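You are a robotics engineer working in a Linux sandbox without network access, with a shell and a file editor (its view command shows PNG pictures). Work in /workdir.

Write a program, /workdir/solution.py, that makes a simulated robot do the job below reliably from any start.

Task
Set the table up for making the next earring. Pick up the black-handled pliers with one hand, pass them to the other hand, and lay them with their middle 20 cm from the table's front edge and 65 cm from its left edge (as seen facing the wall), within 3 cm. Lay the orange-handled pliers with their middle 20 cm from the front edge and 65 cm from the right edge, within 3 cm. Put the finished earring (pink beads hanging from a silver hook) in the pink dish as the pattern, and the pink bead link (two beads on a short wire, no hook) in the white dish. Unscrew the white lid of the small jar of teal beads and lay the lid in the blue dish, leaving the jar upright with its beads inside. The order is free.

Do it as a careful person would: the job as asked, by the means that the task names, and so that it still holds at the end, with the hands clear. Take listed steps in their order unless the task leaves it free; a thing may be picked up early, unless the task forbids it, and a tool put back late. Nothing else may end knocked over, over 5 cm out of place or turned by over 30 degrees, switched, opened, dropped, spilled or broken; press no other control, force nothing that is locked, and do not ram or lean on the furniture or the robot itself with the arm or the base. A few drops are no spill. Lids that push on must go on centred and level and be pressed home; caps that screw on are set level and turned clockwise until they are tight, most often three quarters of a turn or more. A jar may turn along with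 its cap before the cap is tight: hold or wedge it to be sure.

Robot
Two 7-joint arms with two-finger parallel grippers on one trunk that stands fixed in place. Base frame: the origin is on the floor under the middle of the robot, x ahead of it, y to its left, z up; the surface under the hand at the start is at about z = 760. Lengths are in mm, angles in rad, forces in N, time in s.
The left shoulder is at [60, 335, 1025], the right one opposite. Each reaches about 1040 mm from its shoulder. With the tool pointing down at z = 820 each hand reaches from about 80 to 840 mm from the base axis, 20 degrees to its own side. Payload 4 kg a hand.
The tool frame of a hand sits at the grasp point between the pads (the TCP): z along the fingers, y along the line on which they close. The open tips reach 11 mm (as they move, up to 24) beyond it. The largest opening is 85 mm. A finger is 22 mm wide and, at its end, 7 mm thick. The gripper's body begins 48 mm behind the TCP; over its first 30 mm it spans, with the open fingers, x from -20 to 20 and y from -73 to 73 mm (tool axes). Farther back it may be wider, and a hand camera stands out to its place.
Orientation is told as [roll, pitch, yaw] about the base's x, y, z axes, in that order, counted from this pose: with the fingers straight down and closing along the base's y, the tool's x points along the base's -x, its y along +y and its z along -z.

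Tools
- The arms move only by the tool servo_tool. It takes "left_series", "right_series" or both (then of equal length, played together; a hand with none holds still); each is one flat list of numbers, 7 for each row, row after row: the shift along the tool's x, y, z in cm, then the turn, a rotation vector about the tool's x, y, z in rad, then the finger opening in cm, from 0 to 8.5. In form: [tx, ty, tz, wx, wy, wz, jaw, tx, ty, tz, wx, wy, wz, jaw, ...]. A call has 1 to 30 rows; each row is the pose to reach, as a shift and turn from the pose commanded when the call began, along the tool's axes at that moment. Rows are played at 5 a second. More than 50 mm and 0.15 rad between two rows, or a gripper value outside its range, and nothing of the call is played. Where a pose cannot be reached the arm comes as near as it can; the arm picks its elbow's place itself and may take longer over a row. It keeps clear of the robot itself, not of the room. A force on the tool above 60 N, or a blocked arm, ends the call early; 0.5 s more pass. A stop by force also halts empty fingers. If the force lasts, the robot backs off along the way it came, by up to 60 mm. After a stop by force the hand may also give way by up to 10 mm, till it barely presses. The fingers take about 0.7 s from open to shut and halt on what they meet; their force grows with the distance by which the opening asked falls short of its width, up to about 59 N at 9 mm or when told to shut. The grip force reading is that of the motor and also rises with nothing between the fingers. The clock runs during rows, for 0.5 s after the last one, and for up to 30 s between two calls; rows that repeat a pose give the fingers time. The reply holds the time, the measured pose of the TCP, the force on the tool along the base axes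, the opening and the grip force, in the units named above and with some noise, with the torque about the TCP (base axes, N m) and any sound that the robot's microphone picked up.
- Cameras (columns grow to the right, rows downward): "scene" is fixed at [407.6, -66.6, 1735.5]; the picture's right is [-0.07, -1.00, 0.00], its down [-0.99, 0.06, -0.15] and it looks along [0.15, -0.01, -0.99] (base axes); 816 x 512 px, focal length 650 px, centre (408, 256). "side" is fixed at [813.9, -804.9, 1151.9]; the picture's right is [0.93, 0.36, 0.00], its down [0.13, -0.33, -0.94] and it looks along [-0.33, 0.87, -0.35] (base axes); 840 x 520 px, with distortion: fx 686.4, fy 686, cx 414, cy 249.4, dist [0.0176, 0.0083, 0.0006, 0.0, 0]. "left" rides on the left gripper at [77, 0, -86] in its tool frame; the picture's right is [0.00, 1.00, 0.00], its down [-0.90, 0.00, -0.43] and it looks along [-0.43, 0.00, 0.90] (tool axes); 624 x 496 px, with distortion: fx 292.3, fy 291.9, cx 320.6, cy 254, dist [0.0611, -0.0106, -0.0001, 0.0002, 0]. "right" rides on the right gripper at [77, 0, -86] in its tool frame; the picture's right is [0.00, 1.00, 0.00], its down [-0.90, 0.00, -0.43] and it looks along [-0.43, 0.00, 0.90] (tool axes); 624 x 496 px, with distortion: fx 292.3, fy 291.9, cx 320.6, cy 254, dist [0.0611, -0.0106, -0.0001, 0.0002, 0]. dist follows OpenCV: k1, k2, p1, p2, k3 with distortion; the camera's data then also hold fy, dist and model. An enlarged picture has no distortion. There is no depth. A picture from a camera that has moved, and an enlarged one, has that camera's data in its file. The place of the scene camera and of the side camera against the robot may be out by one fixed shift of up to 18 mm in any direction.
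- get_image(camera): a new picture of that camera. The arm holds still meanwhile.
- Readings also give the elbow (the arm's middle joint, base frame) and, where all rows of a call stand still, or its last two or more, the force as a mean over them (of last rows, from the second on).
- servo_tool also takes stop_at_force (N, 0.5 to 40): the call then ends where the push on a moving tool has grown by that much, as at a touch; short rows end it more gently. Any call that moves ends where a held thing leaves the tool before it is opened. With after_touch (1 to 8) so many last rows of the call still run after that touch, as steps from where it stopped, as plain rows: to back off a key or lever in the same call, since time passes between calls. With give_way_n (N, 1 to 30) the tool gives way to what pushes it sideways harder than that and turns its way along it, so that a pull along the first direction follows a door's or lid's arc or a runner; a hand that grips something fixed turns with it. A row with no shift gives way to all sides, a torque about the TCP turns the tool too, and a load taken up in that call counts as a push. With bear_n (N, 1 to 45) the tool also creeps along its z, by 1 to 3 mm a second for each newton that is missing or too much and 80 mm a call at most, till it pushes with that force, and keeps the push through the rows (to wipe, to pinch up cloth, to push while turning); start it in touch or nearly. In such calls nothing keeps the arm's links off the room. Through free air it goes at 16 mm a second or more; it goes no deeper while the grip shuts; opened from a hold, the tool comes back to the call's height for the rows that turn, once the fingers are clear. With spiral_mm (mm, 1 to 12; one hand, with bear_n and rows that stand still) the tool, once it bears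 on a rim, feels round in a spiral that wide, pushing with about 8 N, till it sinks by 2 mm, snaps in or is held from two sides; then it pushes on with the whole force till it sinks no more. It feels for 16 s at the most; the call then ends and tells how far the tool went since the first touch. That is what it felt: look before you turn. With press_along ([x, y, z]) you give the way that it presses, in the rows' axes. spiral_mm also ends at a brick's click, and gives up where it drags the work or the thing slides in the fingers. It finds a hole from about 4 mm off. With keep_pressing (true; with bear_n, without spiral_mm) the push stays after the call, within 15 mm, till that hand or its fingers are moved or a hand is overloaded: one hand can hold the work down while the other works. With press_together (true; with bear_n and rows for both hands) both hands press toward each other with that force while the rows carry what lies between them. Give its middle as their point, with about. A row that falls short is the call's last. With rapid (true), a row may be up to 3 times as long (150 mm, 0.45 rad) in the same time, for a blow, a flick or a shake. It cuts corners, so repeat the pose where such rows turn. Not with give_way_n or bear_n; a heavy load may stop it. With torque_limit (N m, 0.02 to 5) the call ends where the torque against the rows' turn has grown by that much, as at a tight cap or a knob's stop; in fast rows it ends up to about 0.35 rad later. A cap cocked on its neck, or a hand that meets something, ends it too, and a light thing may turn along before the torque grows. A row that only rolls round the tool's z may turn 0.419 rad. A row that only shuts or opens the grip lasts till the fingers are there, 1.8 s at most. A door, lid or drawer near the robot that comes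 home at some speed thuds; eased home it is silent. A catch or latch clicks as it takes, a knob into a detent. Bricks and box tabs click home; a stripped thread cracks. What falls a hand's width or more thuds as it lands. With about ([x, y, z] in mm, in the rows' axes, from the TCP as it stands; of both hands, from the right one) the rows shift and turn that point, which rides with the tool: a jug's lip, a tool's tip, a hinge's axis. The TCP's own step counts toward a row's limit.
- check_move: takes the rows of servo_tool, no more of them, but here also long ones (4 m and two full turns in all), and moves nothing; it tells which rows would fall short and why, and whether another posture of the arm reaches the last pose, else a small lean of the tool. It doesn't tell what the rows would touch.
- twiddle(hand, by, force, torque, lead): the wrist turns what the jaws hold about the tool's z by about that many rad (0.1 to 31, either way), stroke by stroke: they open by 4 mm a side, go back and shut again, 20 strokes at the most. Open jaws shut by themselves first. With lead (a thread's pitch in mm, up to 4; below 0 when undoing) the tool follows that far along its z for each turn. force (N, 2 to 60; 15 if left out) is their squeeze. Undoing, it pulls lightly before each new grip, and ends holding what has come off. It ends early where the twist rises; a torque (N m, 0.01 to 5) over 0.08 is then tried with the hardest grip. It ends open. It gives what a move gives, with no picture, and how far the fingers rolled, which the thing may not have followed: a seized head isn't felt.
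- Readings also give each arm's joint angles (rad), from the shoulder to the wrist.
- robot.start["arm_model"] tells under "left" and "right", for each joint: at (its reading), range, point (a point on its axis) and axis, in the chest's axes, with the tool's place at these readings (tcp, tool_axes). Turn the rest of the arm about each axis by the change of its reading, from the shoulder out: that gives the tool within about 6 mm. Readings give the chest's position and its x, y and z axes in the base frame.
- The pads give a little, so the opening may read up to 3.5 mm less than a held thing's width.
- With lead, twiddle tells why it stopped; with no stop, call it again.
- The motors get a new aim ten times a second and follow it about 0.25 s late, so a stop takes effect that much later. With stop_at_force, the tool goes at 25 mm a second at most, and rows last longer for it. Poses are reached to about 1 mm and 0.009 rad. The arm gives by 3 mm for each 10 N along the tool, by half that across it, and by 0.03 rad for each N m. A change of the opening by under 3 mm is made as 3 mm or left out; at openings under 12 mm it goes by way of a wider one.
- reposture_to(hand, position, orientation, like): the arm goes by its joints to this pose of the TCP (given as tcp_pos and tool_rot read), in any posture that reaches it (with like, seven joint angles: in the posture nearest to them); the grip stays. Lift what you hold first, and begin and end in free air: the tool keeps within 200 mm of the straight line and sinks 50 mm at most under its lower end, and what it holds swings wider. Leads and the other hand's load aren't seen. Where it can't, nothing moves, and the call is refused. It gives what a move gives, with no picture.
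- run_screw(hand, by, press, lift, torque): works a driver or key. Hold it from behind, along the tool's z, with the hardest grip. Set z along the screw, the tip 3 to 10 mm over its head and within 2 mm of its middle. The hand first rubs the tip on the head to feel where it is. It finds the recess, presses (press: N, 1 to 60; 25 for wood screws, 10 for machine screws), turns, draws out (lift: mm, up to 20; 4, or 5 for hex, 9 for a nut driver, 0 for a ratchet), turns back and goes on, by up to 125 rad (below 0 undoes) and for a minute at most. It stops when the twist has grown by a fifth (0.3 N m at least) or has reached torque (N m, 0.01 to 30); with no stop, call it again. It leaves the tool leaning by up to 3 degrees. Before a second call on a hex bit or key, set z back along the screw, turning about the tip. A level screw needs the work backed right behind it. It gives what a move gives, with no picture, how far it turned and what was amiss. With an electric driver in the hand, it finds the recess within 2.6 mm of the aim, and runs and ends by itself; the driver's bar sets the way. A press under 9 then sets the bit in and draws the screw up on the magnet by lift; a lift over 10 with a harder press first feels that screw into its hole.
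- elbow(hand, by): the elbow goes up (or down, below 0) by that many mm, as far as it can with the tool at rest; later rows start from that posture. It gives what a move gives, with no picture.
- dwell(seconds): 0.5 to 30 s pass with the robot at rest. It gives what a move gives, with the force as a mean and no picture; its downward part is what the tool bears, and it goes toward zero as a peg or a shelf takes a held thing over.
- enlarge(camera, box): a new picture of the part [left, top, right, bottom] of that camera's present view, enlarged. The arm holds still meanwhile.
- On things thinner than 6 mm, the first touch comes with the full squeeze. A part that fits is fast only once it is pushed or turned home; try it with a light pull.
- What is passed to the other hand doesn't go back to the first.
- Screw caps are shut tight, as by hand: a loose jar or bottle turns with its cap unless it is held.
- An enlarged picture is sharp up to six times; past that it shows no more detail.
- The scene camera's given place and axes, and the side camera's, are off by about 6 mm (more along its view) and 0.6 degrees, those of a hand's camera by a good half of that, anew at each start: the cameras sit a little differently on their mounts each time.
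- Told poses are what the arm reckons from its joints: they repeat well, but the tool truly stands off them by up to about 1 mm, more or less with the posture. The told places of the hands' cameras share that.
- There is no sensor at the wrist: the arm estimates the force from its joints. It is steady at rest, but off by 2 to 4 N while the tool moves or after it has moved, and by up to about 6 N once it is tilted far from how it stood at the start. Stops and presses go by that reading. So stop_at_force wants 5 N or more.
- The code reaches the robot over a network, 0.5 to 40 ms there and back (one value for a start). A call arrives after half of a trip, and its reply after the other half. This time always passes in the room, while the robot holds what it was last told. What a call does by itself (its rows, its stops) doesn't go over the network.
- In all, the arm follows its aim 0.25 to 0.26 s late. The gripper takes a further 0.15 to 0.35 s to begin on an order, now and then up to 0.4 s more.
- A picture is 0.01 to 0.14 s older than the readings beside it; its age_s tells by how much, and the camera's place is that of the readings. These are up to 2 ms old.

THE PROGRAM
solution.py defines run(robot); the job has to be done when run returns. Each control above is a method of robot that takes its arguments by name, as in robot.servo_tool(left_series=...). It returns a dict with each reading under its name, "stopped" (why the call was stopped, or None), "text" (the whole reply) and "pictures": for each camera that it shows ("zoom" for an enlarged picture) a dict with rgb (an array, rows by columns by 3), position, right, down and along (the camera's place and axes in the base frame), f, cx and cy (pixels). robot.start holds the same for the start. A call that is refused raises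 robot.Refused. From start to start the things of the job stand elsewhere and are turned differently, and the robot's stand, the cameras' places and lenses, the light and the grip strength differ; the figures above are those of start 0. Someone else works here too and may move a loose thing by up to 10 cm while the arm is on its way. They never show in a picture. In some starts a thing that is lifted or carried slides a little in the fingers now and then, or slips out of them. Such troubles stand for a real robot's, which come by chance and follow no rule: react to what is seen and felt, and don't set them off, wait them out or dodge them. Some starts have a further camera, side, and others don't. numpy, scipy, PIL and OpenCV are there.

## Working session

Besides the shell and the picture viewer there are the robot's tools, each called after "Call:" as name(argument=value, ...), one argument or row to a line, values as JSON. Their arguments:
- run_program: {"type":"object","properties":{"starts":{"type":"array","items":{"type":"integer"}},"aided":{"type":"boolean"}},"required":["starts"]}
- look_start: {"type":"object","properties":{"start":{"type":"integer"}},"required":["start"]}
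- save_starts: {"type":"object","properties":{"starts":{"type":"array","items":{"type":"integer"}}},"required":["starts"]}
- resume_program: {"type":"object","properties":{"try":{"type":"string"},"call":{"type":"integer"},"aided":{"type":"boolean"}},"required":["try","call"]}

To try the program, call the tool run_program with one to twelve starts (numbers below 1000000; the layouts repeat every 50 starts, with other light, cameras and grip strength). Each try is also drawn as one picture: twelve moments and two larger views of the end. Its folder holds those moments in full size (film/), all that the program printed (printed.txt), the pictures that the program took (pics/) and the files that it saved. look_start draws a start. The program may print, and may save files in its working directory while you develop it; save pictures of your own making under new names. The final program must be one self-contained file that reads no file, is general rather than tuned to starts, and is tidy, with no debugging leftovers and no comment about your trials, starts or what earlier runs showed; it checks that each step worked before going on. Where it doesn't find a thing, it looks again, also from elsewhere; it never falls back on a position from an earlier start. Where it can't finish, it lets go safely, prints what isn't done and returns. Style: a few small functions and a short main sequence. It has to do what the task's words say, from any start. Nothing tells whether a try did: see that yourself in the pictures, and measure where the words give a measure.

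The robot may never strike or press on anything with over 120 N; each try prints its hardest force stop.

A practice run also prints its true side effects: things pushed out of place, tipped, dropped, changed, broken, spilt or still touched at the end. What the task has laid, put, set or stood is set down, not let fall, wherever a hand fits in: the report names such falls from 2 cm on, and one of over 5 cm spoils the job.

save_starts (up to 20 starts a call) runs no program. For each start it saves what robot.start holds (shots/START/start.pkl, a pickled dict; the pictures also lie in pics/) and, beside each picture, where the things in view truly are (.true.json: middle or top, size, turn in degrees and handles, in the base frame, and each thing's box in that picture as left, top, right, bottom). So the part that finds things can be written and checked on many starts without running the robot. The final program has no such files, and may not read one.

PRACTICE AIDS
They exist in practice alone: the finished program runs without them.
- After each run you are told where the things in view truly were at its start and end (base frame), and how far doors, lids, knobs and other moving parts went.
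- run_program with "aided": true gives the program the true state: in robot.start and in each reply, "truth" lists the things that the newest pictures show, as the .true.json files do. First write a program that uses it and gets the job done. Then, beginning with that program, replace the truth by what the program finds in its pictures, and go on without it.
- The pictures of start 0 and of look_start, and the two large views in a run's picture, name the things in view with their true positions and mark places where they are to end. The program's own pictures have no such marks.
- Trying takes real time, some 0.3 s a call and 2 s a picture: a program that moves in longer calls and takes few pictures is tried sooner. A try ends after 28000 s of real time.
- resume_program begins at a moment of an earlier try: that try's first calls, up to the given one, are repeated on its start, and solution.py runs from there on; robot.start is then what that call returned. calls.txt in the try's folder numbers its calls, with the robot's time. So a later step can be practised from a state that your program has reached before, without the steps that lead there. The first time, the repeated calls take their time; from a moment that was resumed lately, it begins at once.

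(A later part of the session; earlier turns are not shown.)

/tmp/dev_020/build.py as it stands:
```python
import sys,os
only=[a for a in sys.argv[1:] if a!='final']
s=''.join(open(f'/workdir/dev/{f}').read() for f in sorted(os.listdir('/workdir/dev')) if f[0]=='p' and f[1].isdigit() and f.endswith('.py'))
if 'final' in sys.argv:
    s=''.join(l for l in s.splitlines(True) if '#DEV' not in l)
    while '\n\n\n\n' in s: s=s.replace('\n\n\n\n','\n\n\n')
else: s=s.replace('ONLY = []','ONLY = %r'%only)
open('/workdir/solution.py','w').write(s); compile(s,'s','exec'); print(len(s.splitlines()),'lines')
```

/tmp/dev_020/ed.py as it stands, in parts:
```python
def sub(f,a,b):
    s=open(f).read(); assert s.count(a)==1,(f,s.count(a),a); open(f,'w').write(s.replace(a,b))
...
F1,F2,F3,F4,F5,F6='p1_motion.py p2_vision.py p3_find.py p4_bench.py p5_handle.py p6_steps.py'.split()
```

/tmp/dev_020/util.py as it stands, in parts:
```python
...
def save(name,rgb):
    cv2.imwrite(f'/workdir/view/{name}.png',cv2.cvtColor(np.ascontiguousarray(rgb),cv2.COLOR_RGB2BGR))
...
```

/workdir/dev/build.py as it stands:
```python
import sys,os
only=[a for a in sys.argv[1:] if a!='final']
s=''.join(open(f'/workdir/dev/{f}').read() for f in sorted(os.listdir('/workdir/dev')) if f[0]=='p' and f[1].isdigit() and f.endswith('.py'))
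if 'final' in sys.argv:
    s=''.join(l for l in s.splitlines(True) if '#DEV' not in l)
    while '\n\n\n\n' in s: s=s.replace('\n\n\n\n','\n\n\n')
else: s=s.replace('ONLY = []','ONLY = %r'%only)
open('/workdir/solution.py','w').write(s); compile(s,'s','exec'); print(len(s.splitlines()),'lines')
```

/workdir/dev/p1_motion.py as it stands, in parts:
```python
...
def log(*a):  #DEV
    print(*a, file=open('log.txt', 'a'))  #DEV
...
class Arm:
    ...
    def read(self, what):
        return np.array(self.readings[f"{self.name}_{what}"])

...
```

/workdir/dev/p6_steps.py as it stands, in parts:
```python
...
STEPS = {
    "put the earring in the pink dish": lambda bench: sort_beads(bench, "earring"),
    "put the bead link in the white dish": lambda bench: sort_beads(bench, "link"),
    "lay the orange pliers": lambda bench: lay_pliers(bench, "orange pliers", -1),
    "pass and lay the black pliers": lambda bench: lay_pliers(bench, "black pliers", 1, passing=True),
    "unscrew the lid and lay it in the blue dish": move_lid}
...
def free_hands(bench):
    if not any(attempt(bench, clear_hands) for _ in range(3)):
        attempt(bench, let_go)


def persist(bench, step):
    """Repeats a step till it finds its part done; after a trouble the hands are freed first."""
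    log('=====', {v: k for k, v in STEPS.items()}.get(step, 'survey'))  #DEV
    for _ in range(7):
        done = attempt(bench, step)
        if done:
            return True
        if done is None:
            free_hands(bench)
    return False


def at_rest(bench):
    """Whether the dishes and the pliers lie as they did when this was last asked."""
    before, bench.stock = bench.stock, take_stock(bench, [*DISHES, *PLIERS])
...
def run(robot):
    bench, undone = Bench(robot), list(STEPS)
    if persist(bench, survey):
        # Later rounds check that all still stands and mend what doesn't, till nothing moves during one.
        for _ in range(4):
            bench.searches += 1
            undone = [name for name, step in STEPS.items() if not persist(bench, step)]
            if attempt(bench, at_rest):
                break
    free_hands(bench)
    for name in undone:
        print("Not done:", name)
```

```bash
cd /workdir; cat runs/039_start43/printed.txt; sed -n 1,5p runs/039_start43/calls.txt | cut -c1-200; awk '$1+0>=335 && $1+0<=385' runs/039_start43/calls.txt | cut -c1-160; ls runs/039_start43/pics | tr '\n' ' ' | cut -c1-3000
```

```text
Interrupted: stopped in row 2 (left hand): the held thing left the tool; the commanded pose is now the measured one
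Interrupted: the fingers closed on nothing
Interrupted: stopped in row 10 (left hand): the held thing left the tool; the commanded pose is now the measured one
Interrupted: stopped in row 4 (left hand): the held thing left the tool; the commanded pose is now the measured one
Interrupted: there is no room to lay it like this
Interrupted: the fingers closed on nothing
1 0.1 s check_move
2 0.1 s check_move
3 5.0 s servo_tool
4 8.2 s servo_tool
5 8.2 s check_move
335 422.4 s get_image
336 422.8 s check_move
337 426.1 s servo_tool
338 426.1 s get_image
339 427.2 s check_move
340 430.5 s servo_tool
341 430.5 s get_image
342 431.1 s check_move
343 434.4 s servo_tool
344 434.4 s check_move
345 437.6 s servo_tool
346 437.6 s get_image
347 437.9 s check_move
348 441.4 s servo_tool
349 441.4 s get_image
350 442.0 s check_move
351 443.3 s servo_tool
352 443.3 s check_move
353 443.3 s get_image
354 443.9 s check_move
355 445.2 s servo_tool
356 445.2 s check_move
357 446.3 s servo_tool
358 450.1 s servo_tool
359 451.0 s servo_tool
360 453.5 s servo_tool
361 454.8 s servo_tool
362 454.8 s check_move
363 459.6 s servo_tool
364 459.6 s check_move
365 462.7 s servo_tool
366 462.7 s get_image
367 463.2 s check_move
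368 466.4 s servo_tool
369 466.4 s check_move
370 469.5 s servo_tool
371 469.6 s get_image
372 469.8 s check_move
373 473.0 s servo_tool
374 473.0 s get_image
375 473.5 s check_move
376 475.0 s servo_tool
377 475.0 s check_move
378 475.0 s get_image
379 475.6 s check_move
380 477.1 s servo_tool
381 477.1 s check_move
382 478.2 s servo_tool
383 482.1 s servo_tool
384 483.0 s servo_tool
385 485.3 s servo_tool
000_left.json 000_left.png 000_right.json 000_right.png 000_scene.json 000_scene.png 000_side.json 000_side.png 011_left.json 011_left.png 015_left.json 015_left.png 016_zoom.json 016_zoom.png 017_zoom.json 017_zoom.png 020_right.json 020_right.png 023_right.json 023_right.png 024_zoom.json 024_zoom.png 025_zoom.json 025_zoom.png 029_scene.json 029_scene.png 030_scene.json 030_scene.png 033_left.json 033_left.png 034_zoom.json 034_zoom.png 035_zoom.json 035_zoom.png 036_zoom.json 036_zoom.png 037_zoom.json 037_zoom.png 041_left.json 041_left.png 042_zoom.json 042_zoom.png 043_zoom.json 043_zoom.png 044_zoom.json 044_zoom.png 045_zoom.json 045_zoom.png 048_left.json 048_left.png 049_zoom.json 049_zoom.png 050_zoom.json 050_zoom.png 051_zoom.json 051_zoom.png 052_zoom.json 052_zoom.png 056_left.json 056_left.png 057_zoom.json 057_zoom.png 064_right.json 064_right.png 065_zoom.json 065_zoom.png 079_right.json 079_right.png 092_right.json 092_right.png 093_right.json 093_right.png 094_zoom.json 094_zoom.png 097_scene.json 097_scene.png 100_left.json 100_left.png 104_left.json 104_left.png 107_left.json 107_left.png 111_left.json 111_left.png 118_right.json 118_right.png 125_left.json 125_left.png 126_zoom.json 126_zoom.png 131_left.json 131_left.png 132_zoom.json 132_zoom.png 146_left.json 146_left.png 162_right.json 162_right.png 163_right.json 163_right.png 164_zoom.json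 164_zoom.png 168_right.json 168_right.png 171_right.json 171_right.png 175_right.json 175_right.png 188_right.json 188_right.png 201_right.json 201_right.png 206_left.json 206_left.png 213_right.json 213_right.png 228_left.json 228_left.png 231_left.json 231_left.png 237_right.json 237_right.png 255_left.json 255_left.png 267_right.json 267_right.png 283_left.json 283_left.png 286_left.json 286_left.png 294_right.json 294_right.png 310_left.json 310_left.png 313_left.json 313_left.png 322_right.json 322_right.png 343_left.json 343_left.png 373_left.json 373_left.png 377_scene.json 377_scene.png 380_right.json 380_right.png 385_left.json 385_left.png 388_left.json 388_left.png 392_left.json 392_left.png 406_right.json 406_right.png 411_left.json 411_left.png 414_left.json 414_left.png 419_left.json 419_left.png 431_left.json 431_left.png 435_left.json 435_left.png 443_left.json 443_left.png 456_left.json 456_left.png 459_left.json 459_left.png 463_left.json 463_left.png 467_left.json 467_left.png 481_left.json 481_left.png 485_left.json 485_left.png 488_left.json 488_left.png 492_left.json 492_left.png 504_left.json 504_left.png 516_left.json 516_left.png 532_right.json 532_right.png 535_right.json 535_right.png 539_right.json 539_right.png 549_left.json 549_left.png 591_left.json 591_left.png 604_left.json 604_left.png 605_left.json 605_left.png 611_scene.json 611_scene.png 614_right.json 614_right.png 615_right.json 615_right.png 616_zoom.json 616_zoom.png 619_right.json 619_right.png 620_right.json 620_right.png 621_zoom.json 621_zoom.png 624_right.json 624_right.png 629_left.jso
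```

```bash
cd /workdir; cat runs/039_start43/pics/343_left.json | head -c 900; echo; grep -c . runs/039_start43/calls.txt; grep -n "get_image\|enlarge" runs/039_start43/calls.txt | awk '{print $1,$2}' | tr '\n' ';' | cut -c1-2500; ls runs/039_start43 runs/039_start43/film
```

```text
{"position": [506.4, 151.5, 1069.4], "right": [-0.7525, 0.6587, -0.0002], "down": [0.6454, 0.7373, -0.1996], "along": [-0.1313, -0.1503, -0.9798], "f": 292.3, "cx": 320.6, "cy": 254.0, "fy": 291.9, "dist": [0.0611, -0.0106, -0.0001, 0.0002, 0], "model": "radial", "age_s": 0.035}
587
9:9 16.3;12:12 18.7;13:13 18.8;14:14 18.8;17:17 21.0;20:20 22.9;21:21 22.9;22:22 22.9;25:25 24.8;26:26 28.3;29:29 32.1;30:30 32.4;31:31 32.5;32:32 32.6;33:33 32.8;36:36 33.8;37:37 34.1;38:38 34.2;39:39 34.4;40:40 34.5;43:43 36.3;44:44 36.6;45:45 36.8;46:46 36.9;47:47 37.0;50:50 39.1;51:51 39.3;57:57 48.4;58:58 48.7;70:70 63.1;81:81 75.1;82:82 75.5;83:83 75.5;86:86 78.8;89:89 82.5;92:92 85.5;95:95 87.6;98:98 91.1;104:104 101.4;110:110 111.2;111:111 111.6;115:115 114.1;116:116 114.6;128:128 128.4;142:142 150.3;143:143 150.6;144:144 150.6;147:147 152.3;150:150 154.5;154:154 156.9;166:166 170.4;177:177 183.3;182:182 191.7;188:188 200.1;201:201 218.9;204:204 222.3;210:210 230.0;226:226 250.2;237:237 267.5;251:251 288.8;254:254 290.9;261:261 301.2;276:276 324.2;279:279 326.5;287:287 337.3;307:307 364.7;335:335 422.4;338:338 426.1;341:341 430.5;346:346 437.6;349:349 441.4;353:353 443.3;366:366 462.7;371:371 469.6;374:374 473.0;378:378 475.0;390:390 491.1;394:394 494.9;401:401 501.8;414:414 522.4;417:417 525.8;420:420 529.0;424:424 531.7;438:438 555.2;441:441 558.7;444:444 562.1;448:448 565.5;460:460 581.1;471:471 595.6;486:486 619.5;489:489 621.3;493:493 623.3;503:503 637.8;543:543 725.1;555:555 737.2;556:556 737.7;562:562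 754.6;565:565 761.9;566:566 762.4;567:567 762.4;570:570 765.8;571:571 766.3;572:572 766.4;575:575 768.5;580:580 777.3;583:583 779.0;584:584 779.5;587:587 782.6;
runs/039_start43:
calls.txt
film
film.png
pics
printed.txt
solution.py

runs/039_start43/film:
00_0s.png
01_28s.png
02_69s.png
03_107s.png
04_152s.png
05_219s.png
06_271s.png
07_380s.png
08_502s.png
09_620s.png
10_726s.png
11_783s.png
```

```bash
cd /workdir; python - <<'E'
from PIL import Image
import glob
d='runs/039_start43/pics/'
fs=['294_right','310_left','313_left','322_right','343_left','373_left','377_scene','380_right','385_left']
W=Image.new('RGB',(3*624,3*496))
for i,f in enumerate(fs):
    im=Image.open(d+f+'.png').convert('RGB'); im.thumbnail((624,496)); W.paste(im,((i%3)*624,(i//3)*496))
W.save('view/a.png')
E
```

```text
(no output)
```

View /workdir/view/a.png

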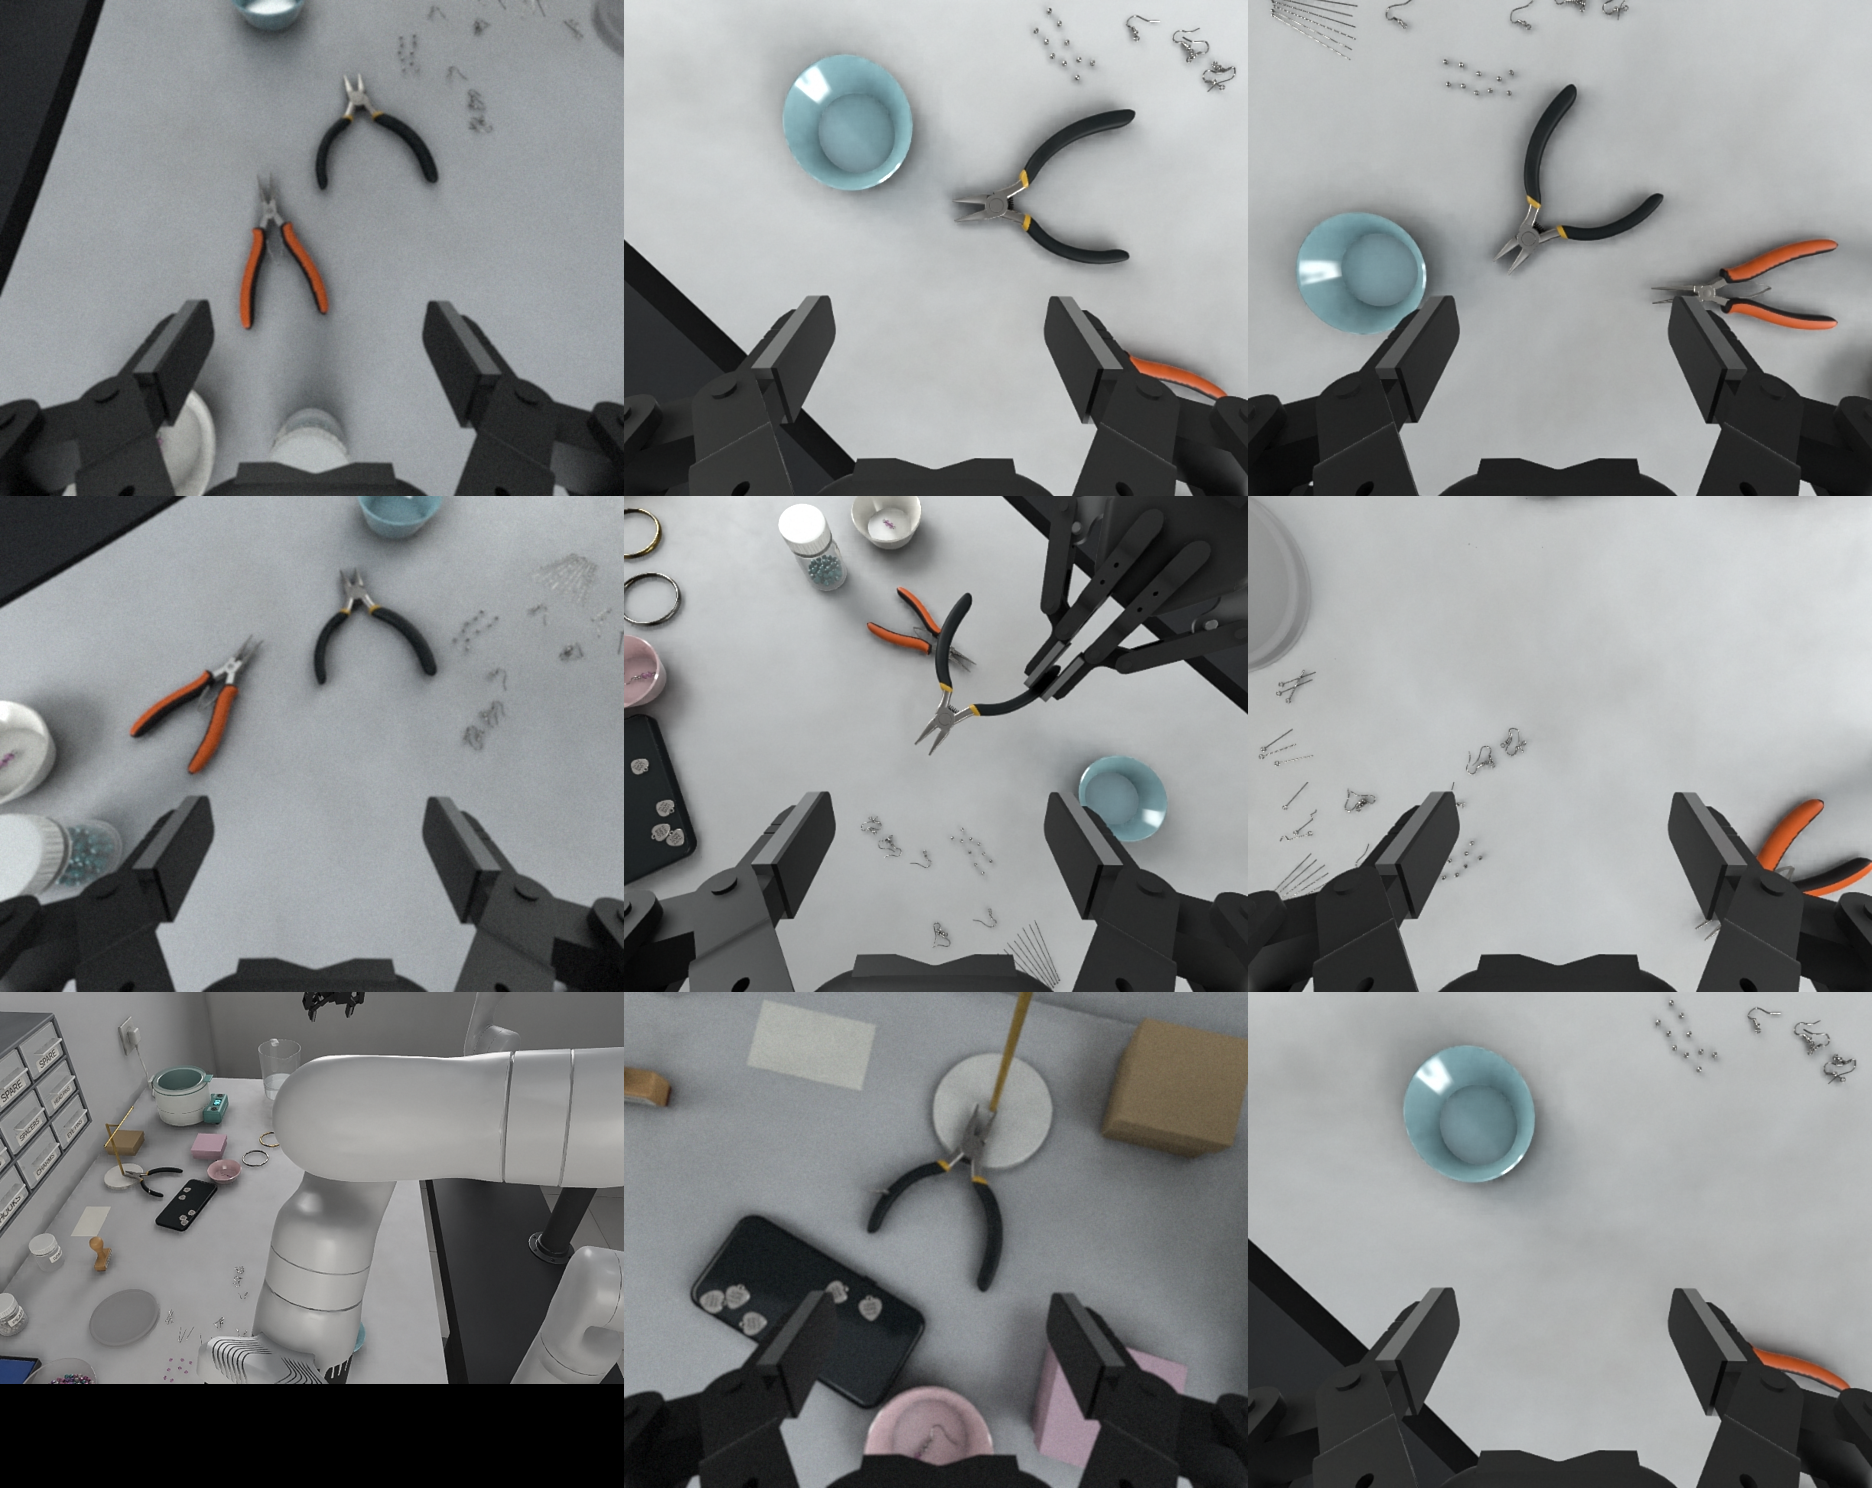

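```bash
cd /workdir; awk '$1+0>=300 && $1+0<=338' runs/039_start43/calls.txt | cut -c1-200 | tr '\n' ';'; echo; python - <<'E'
from PIL import Image
d='runs/039_start43/film/'
fs=['07_380s.png','08_502s.png']
ims=[Image.open(d+f).convert('RGB') for f in fs]
print([i.size for i in ims])
W=Image.new('RGB',(sum(i.size[0] for i in ims),ims[0].size[1]))
x=0
for i in ims: W.paste(i,(x,0)); x+=i.size[0]
W.save('view/a.png')
E
```

```text
300 354.8 s servo_tool;301 357.5 s servo_tool;302 357.5 s check_move;303 357.6 s check_move;304 363.0 s servo_tool;305 364.7 s servo_tool;306 364.7 s check_move;307 364.7 s get_image;308 366.4 s servo_tool;309 369.3 s servo_tool;310 371.5 s servo_tool;311 373.2 s servo_tool;312 373.2 s check_move;313 374.6 s servo_tool;314 375.7 s check_move;315 379.6 s servo_tool;316 379.6 s check_move;317 379.7 s check_move;318 384.8 s servo_tool;319 388.5 s servo_tool;320 388.6 s check_move;321 389.8 s servo_tool;322 389.9 s check_move;323 389.9 s check_move;324 390.0 s check_move;325 390.7 s servo_tool;326 395.7 s servo_tool;327 398.2 s servo_tool;328 398.2 s check_move;329 403.5 s servo_tool;330 406.4 s servo_tool;331 416.1 s reposture_to;332 419.0 s servo_tool;333 419.0 s check_move;334 422.3 s servo_tool;335 422.4 s get_image;336 422.8 s check_move;337 426.1 s servo_tool;338 426.1 s get_image;
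[(640, 400), (640, 400)]
```

View /workdir/view/a.png

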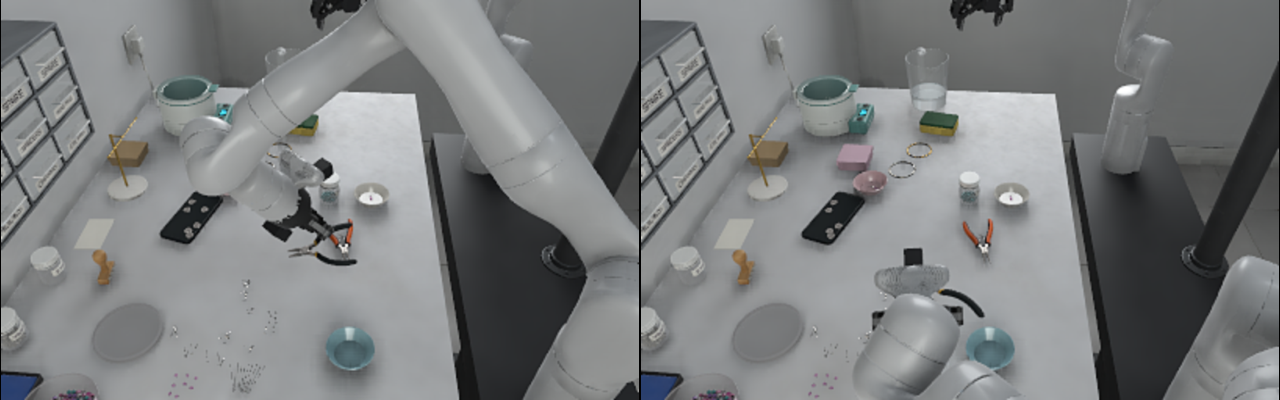

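```bash
cd /workdir; python - <<'E'
import glob,re
n=0;tot=0
for d in sorted(glob.glob('runs/03[5-8]_*')+glob.glob('runs/040_*')):
    try: L=open(d+'/log.txt').read().splitlines()
    except: continue
    tot+=1
    last={}
    sec=''
    for i,l in enumerate(L):
        if l.startswith('====='): sec=l[6:30]
        m=re.match(r'\s+([\d.]+) (left|right) .*jaw ([\d.]+) ([\d.-]+)',l)
        if m: last=(m.group(2),float(m.group(3)),float(m.group(4)),m.group(1))
        if l.startswith('detour'):
            for l2 in L[i+1:i+4]:
                m=re.match(r'\s+([\d.]+) (left|right) .*jaw ([\d.]+) ([\d.-]+)',l2)
                if m:
                    if float(m.group(4))>8: print(d,sec,l,m.groups()); n+=1
                    break
print(n,tot)
E
grep -h "TROUBLE" runs/03[5-8]_*/log.txt runs/040_*/log.txt | cut -c1-90 | sed 's/row [0-9]*/row N/' | sort | uniq -c | sort -rn
```

```text
runs/036_start2231 earring detour 1 ('47.9', 'left', '5.6', '48.8')
runs/036_start2231 earring detour 2 ('48.8', 'left', '5.6', '49.2')
runs/037_start1257 unscrew the lid and lay  detour 1 ('346.1', 'right', '44.0', '42.3')
runs/037_start3012 pass and lay the black p detour 1 ('239.2', 'left', '10.8', '47.2')
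runs/037_start3012 pass and lay the black p detour 2 ('240.0', 'left', '10.8', '46.4')
runs/037_start3039 pass and lay the black p detour 1 ('199.5', 'left', '11.2', '38.7')
runs/038_start3102 unscrew the lid and lay  detour 1 ('383.8', 'left', '44.4', '47.1')
runs/038_start3102 unscrew the lid and lay  detour 2 ('384.7', 'left', '44.4', '47.6')
runs/040_start48 pass and lay the black p detour 1 ('233.8', 'left', '11.3', '44.6')
9 41
     18 TROUBLE the fingers closed on nothing
      7 TROUBLE the link was not found
      7 TROUBLE the earring was not found
      3 TROUBLE stopped in row N (left hand): the held thing left the tool; the commanded pose is 
      2 TROUBLE stopped in row N (right hand): the held thing left the tool; the commanded pose is
      2 TROUBLE something is in the way
      2 TROUBLE a pose is out of reach
      1 TROUBLE there is no room to lay it like this
      1 TROUBLE stopped in row N (right hand): the arm was blocked (upper arm on something outside
```

```bash
cd /workdir/dev; cat ed.py; cat > e3.py <<'E'
from ed import *
sub(F6,'''def persist(bench, step):
    """Repeats a step till it finds its part done; after a trouble the hands are freed first."""
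''','''def persist(bench, step, patience=7):
    """Repeats a step till it finds its part done, through `patience` troubles; after each the hands are freed."""
''')
sub(F6,'''        if done is None:
            free_hands(bench)
    return False
''','''        if done is None:
            free_hands(bench)
            patience -= 1
        if not patience:
            break
    return False
''')
sub(F6,'''        # Later rounds check that all still stands and mend what doesn't, till nothing moves during one.
        for _ in range(4):
            bench.searches += 1
            undone = [name for name, step in STEPS.items() if not persist(bench, step)]
''','''        # A hard step waits till the others have cleared the table round it. Later rounds also check
        # that all still stands and mend what doesn't, till nothing moves during one.
        for patience in (2, 7, 7, 7, 7):
            bench.searches += 1
            undone = [name for name, step in STEPS.items() if not persist(bench, step, patience)]
''')
E
python e3.py && python build.py
```

```text
def sub(f,a,b):
    s=open(f).read(); assert s.count(a)==1,(f,s.count(a),a); open(f,'w').write(s.replace(a,b))
def between(f,a,b,new):
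    s=open(f).read(); i=s.index(a); j=s.index(b,i) if b else len(s); open(f,'w').write(s[:i]+new+s[j:])
F1,F2,F3,F4,F5,F6='p1_motion.py p2_vision.py p3_find.py p4_bench.py p5_handle.py p6_steps.py'.split()
1460 lines
```

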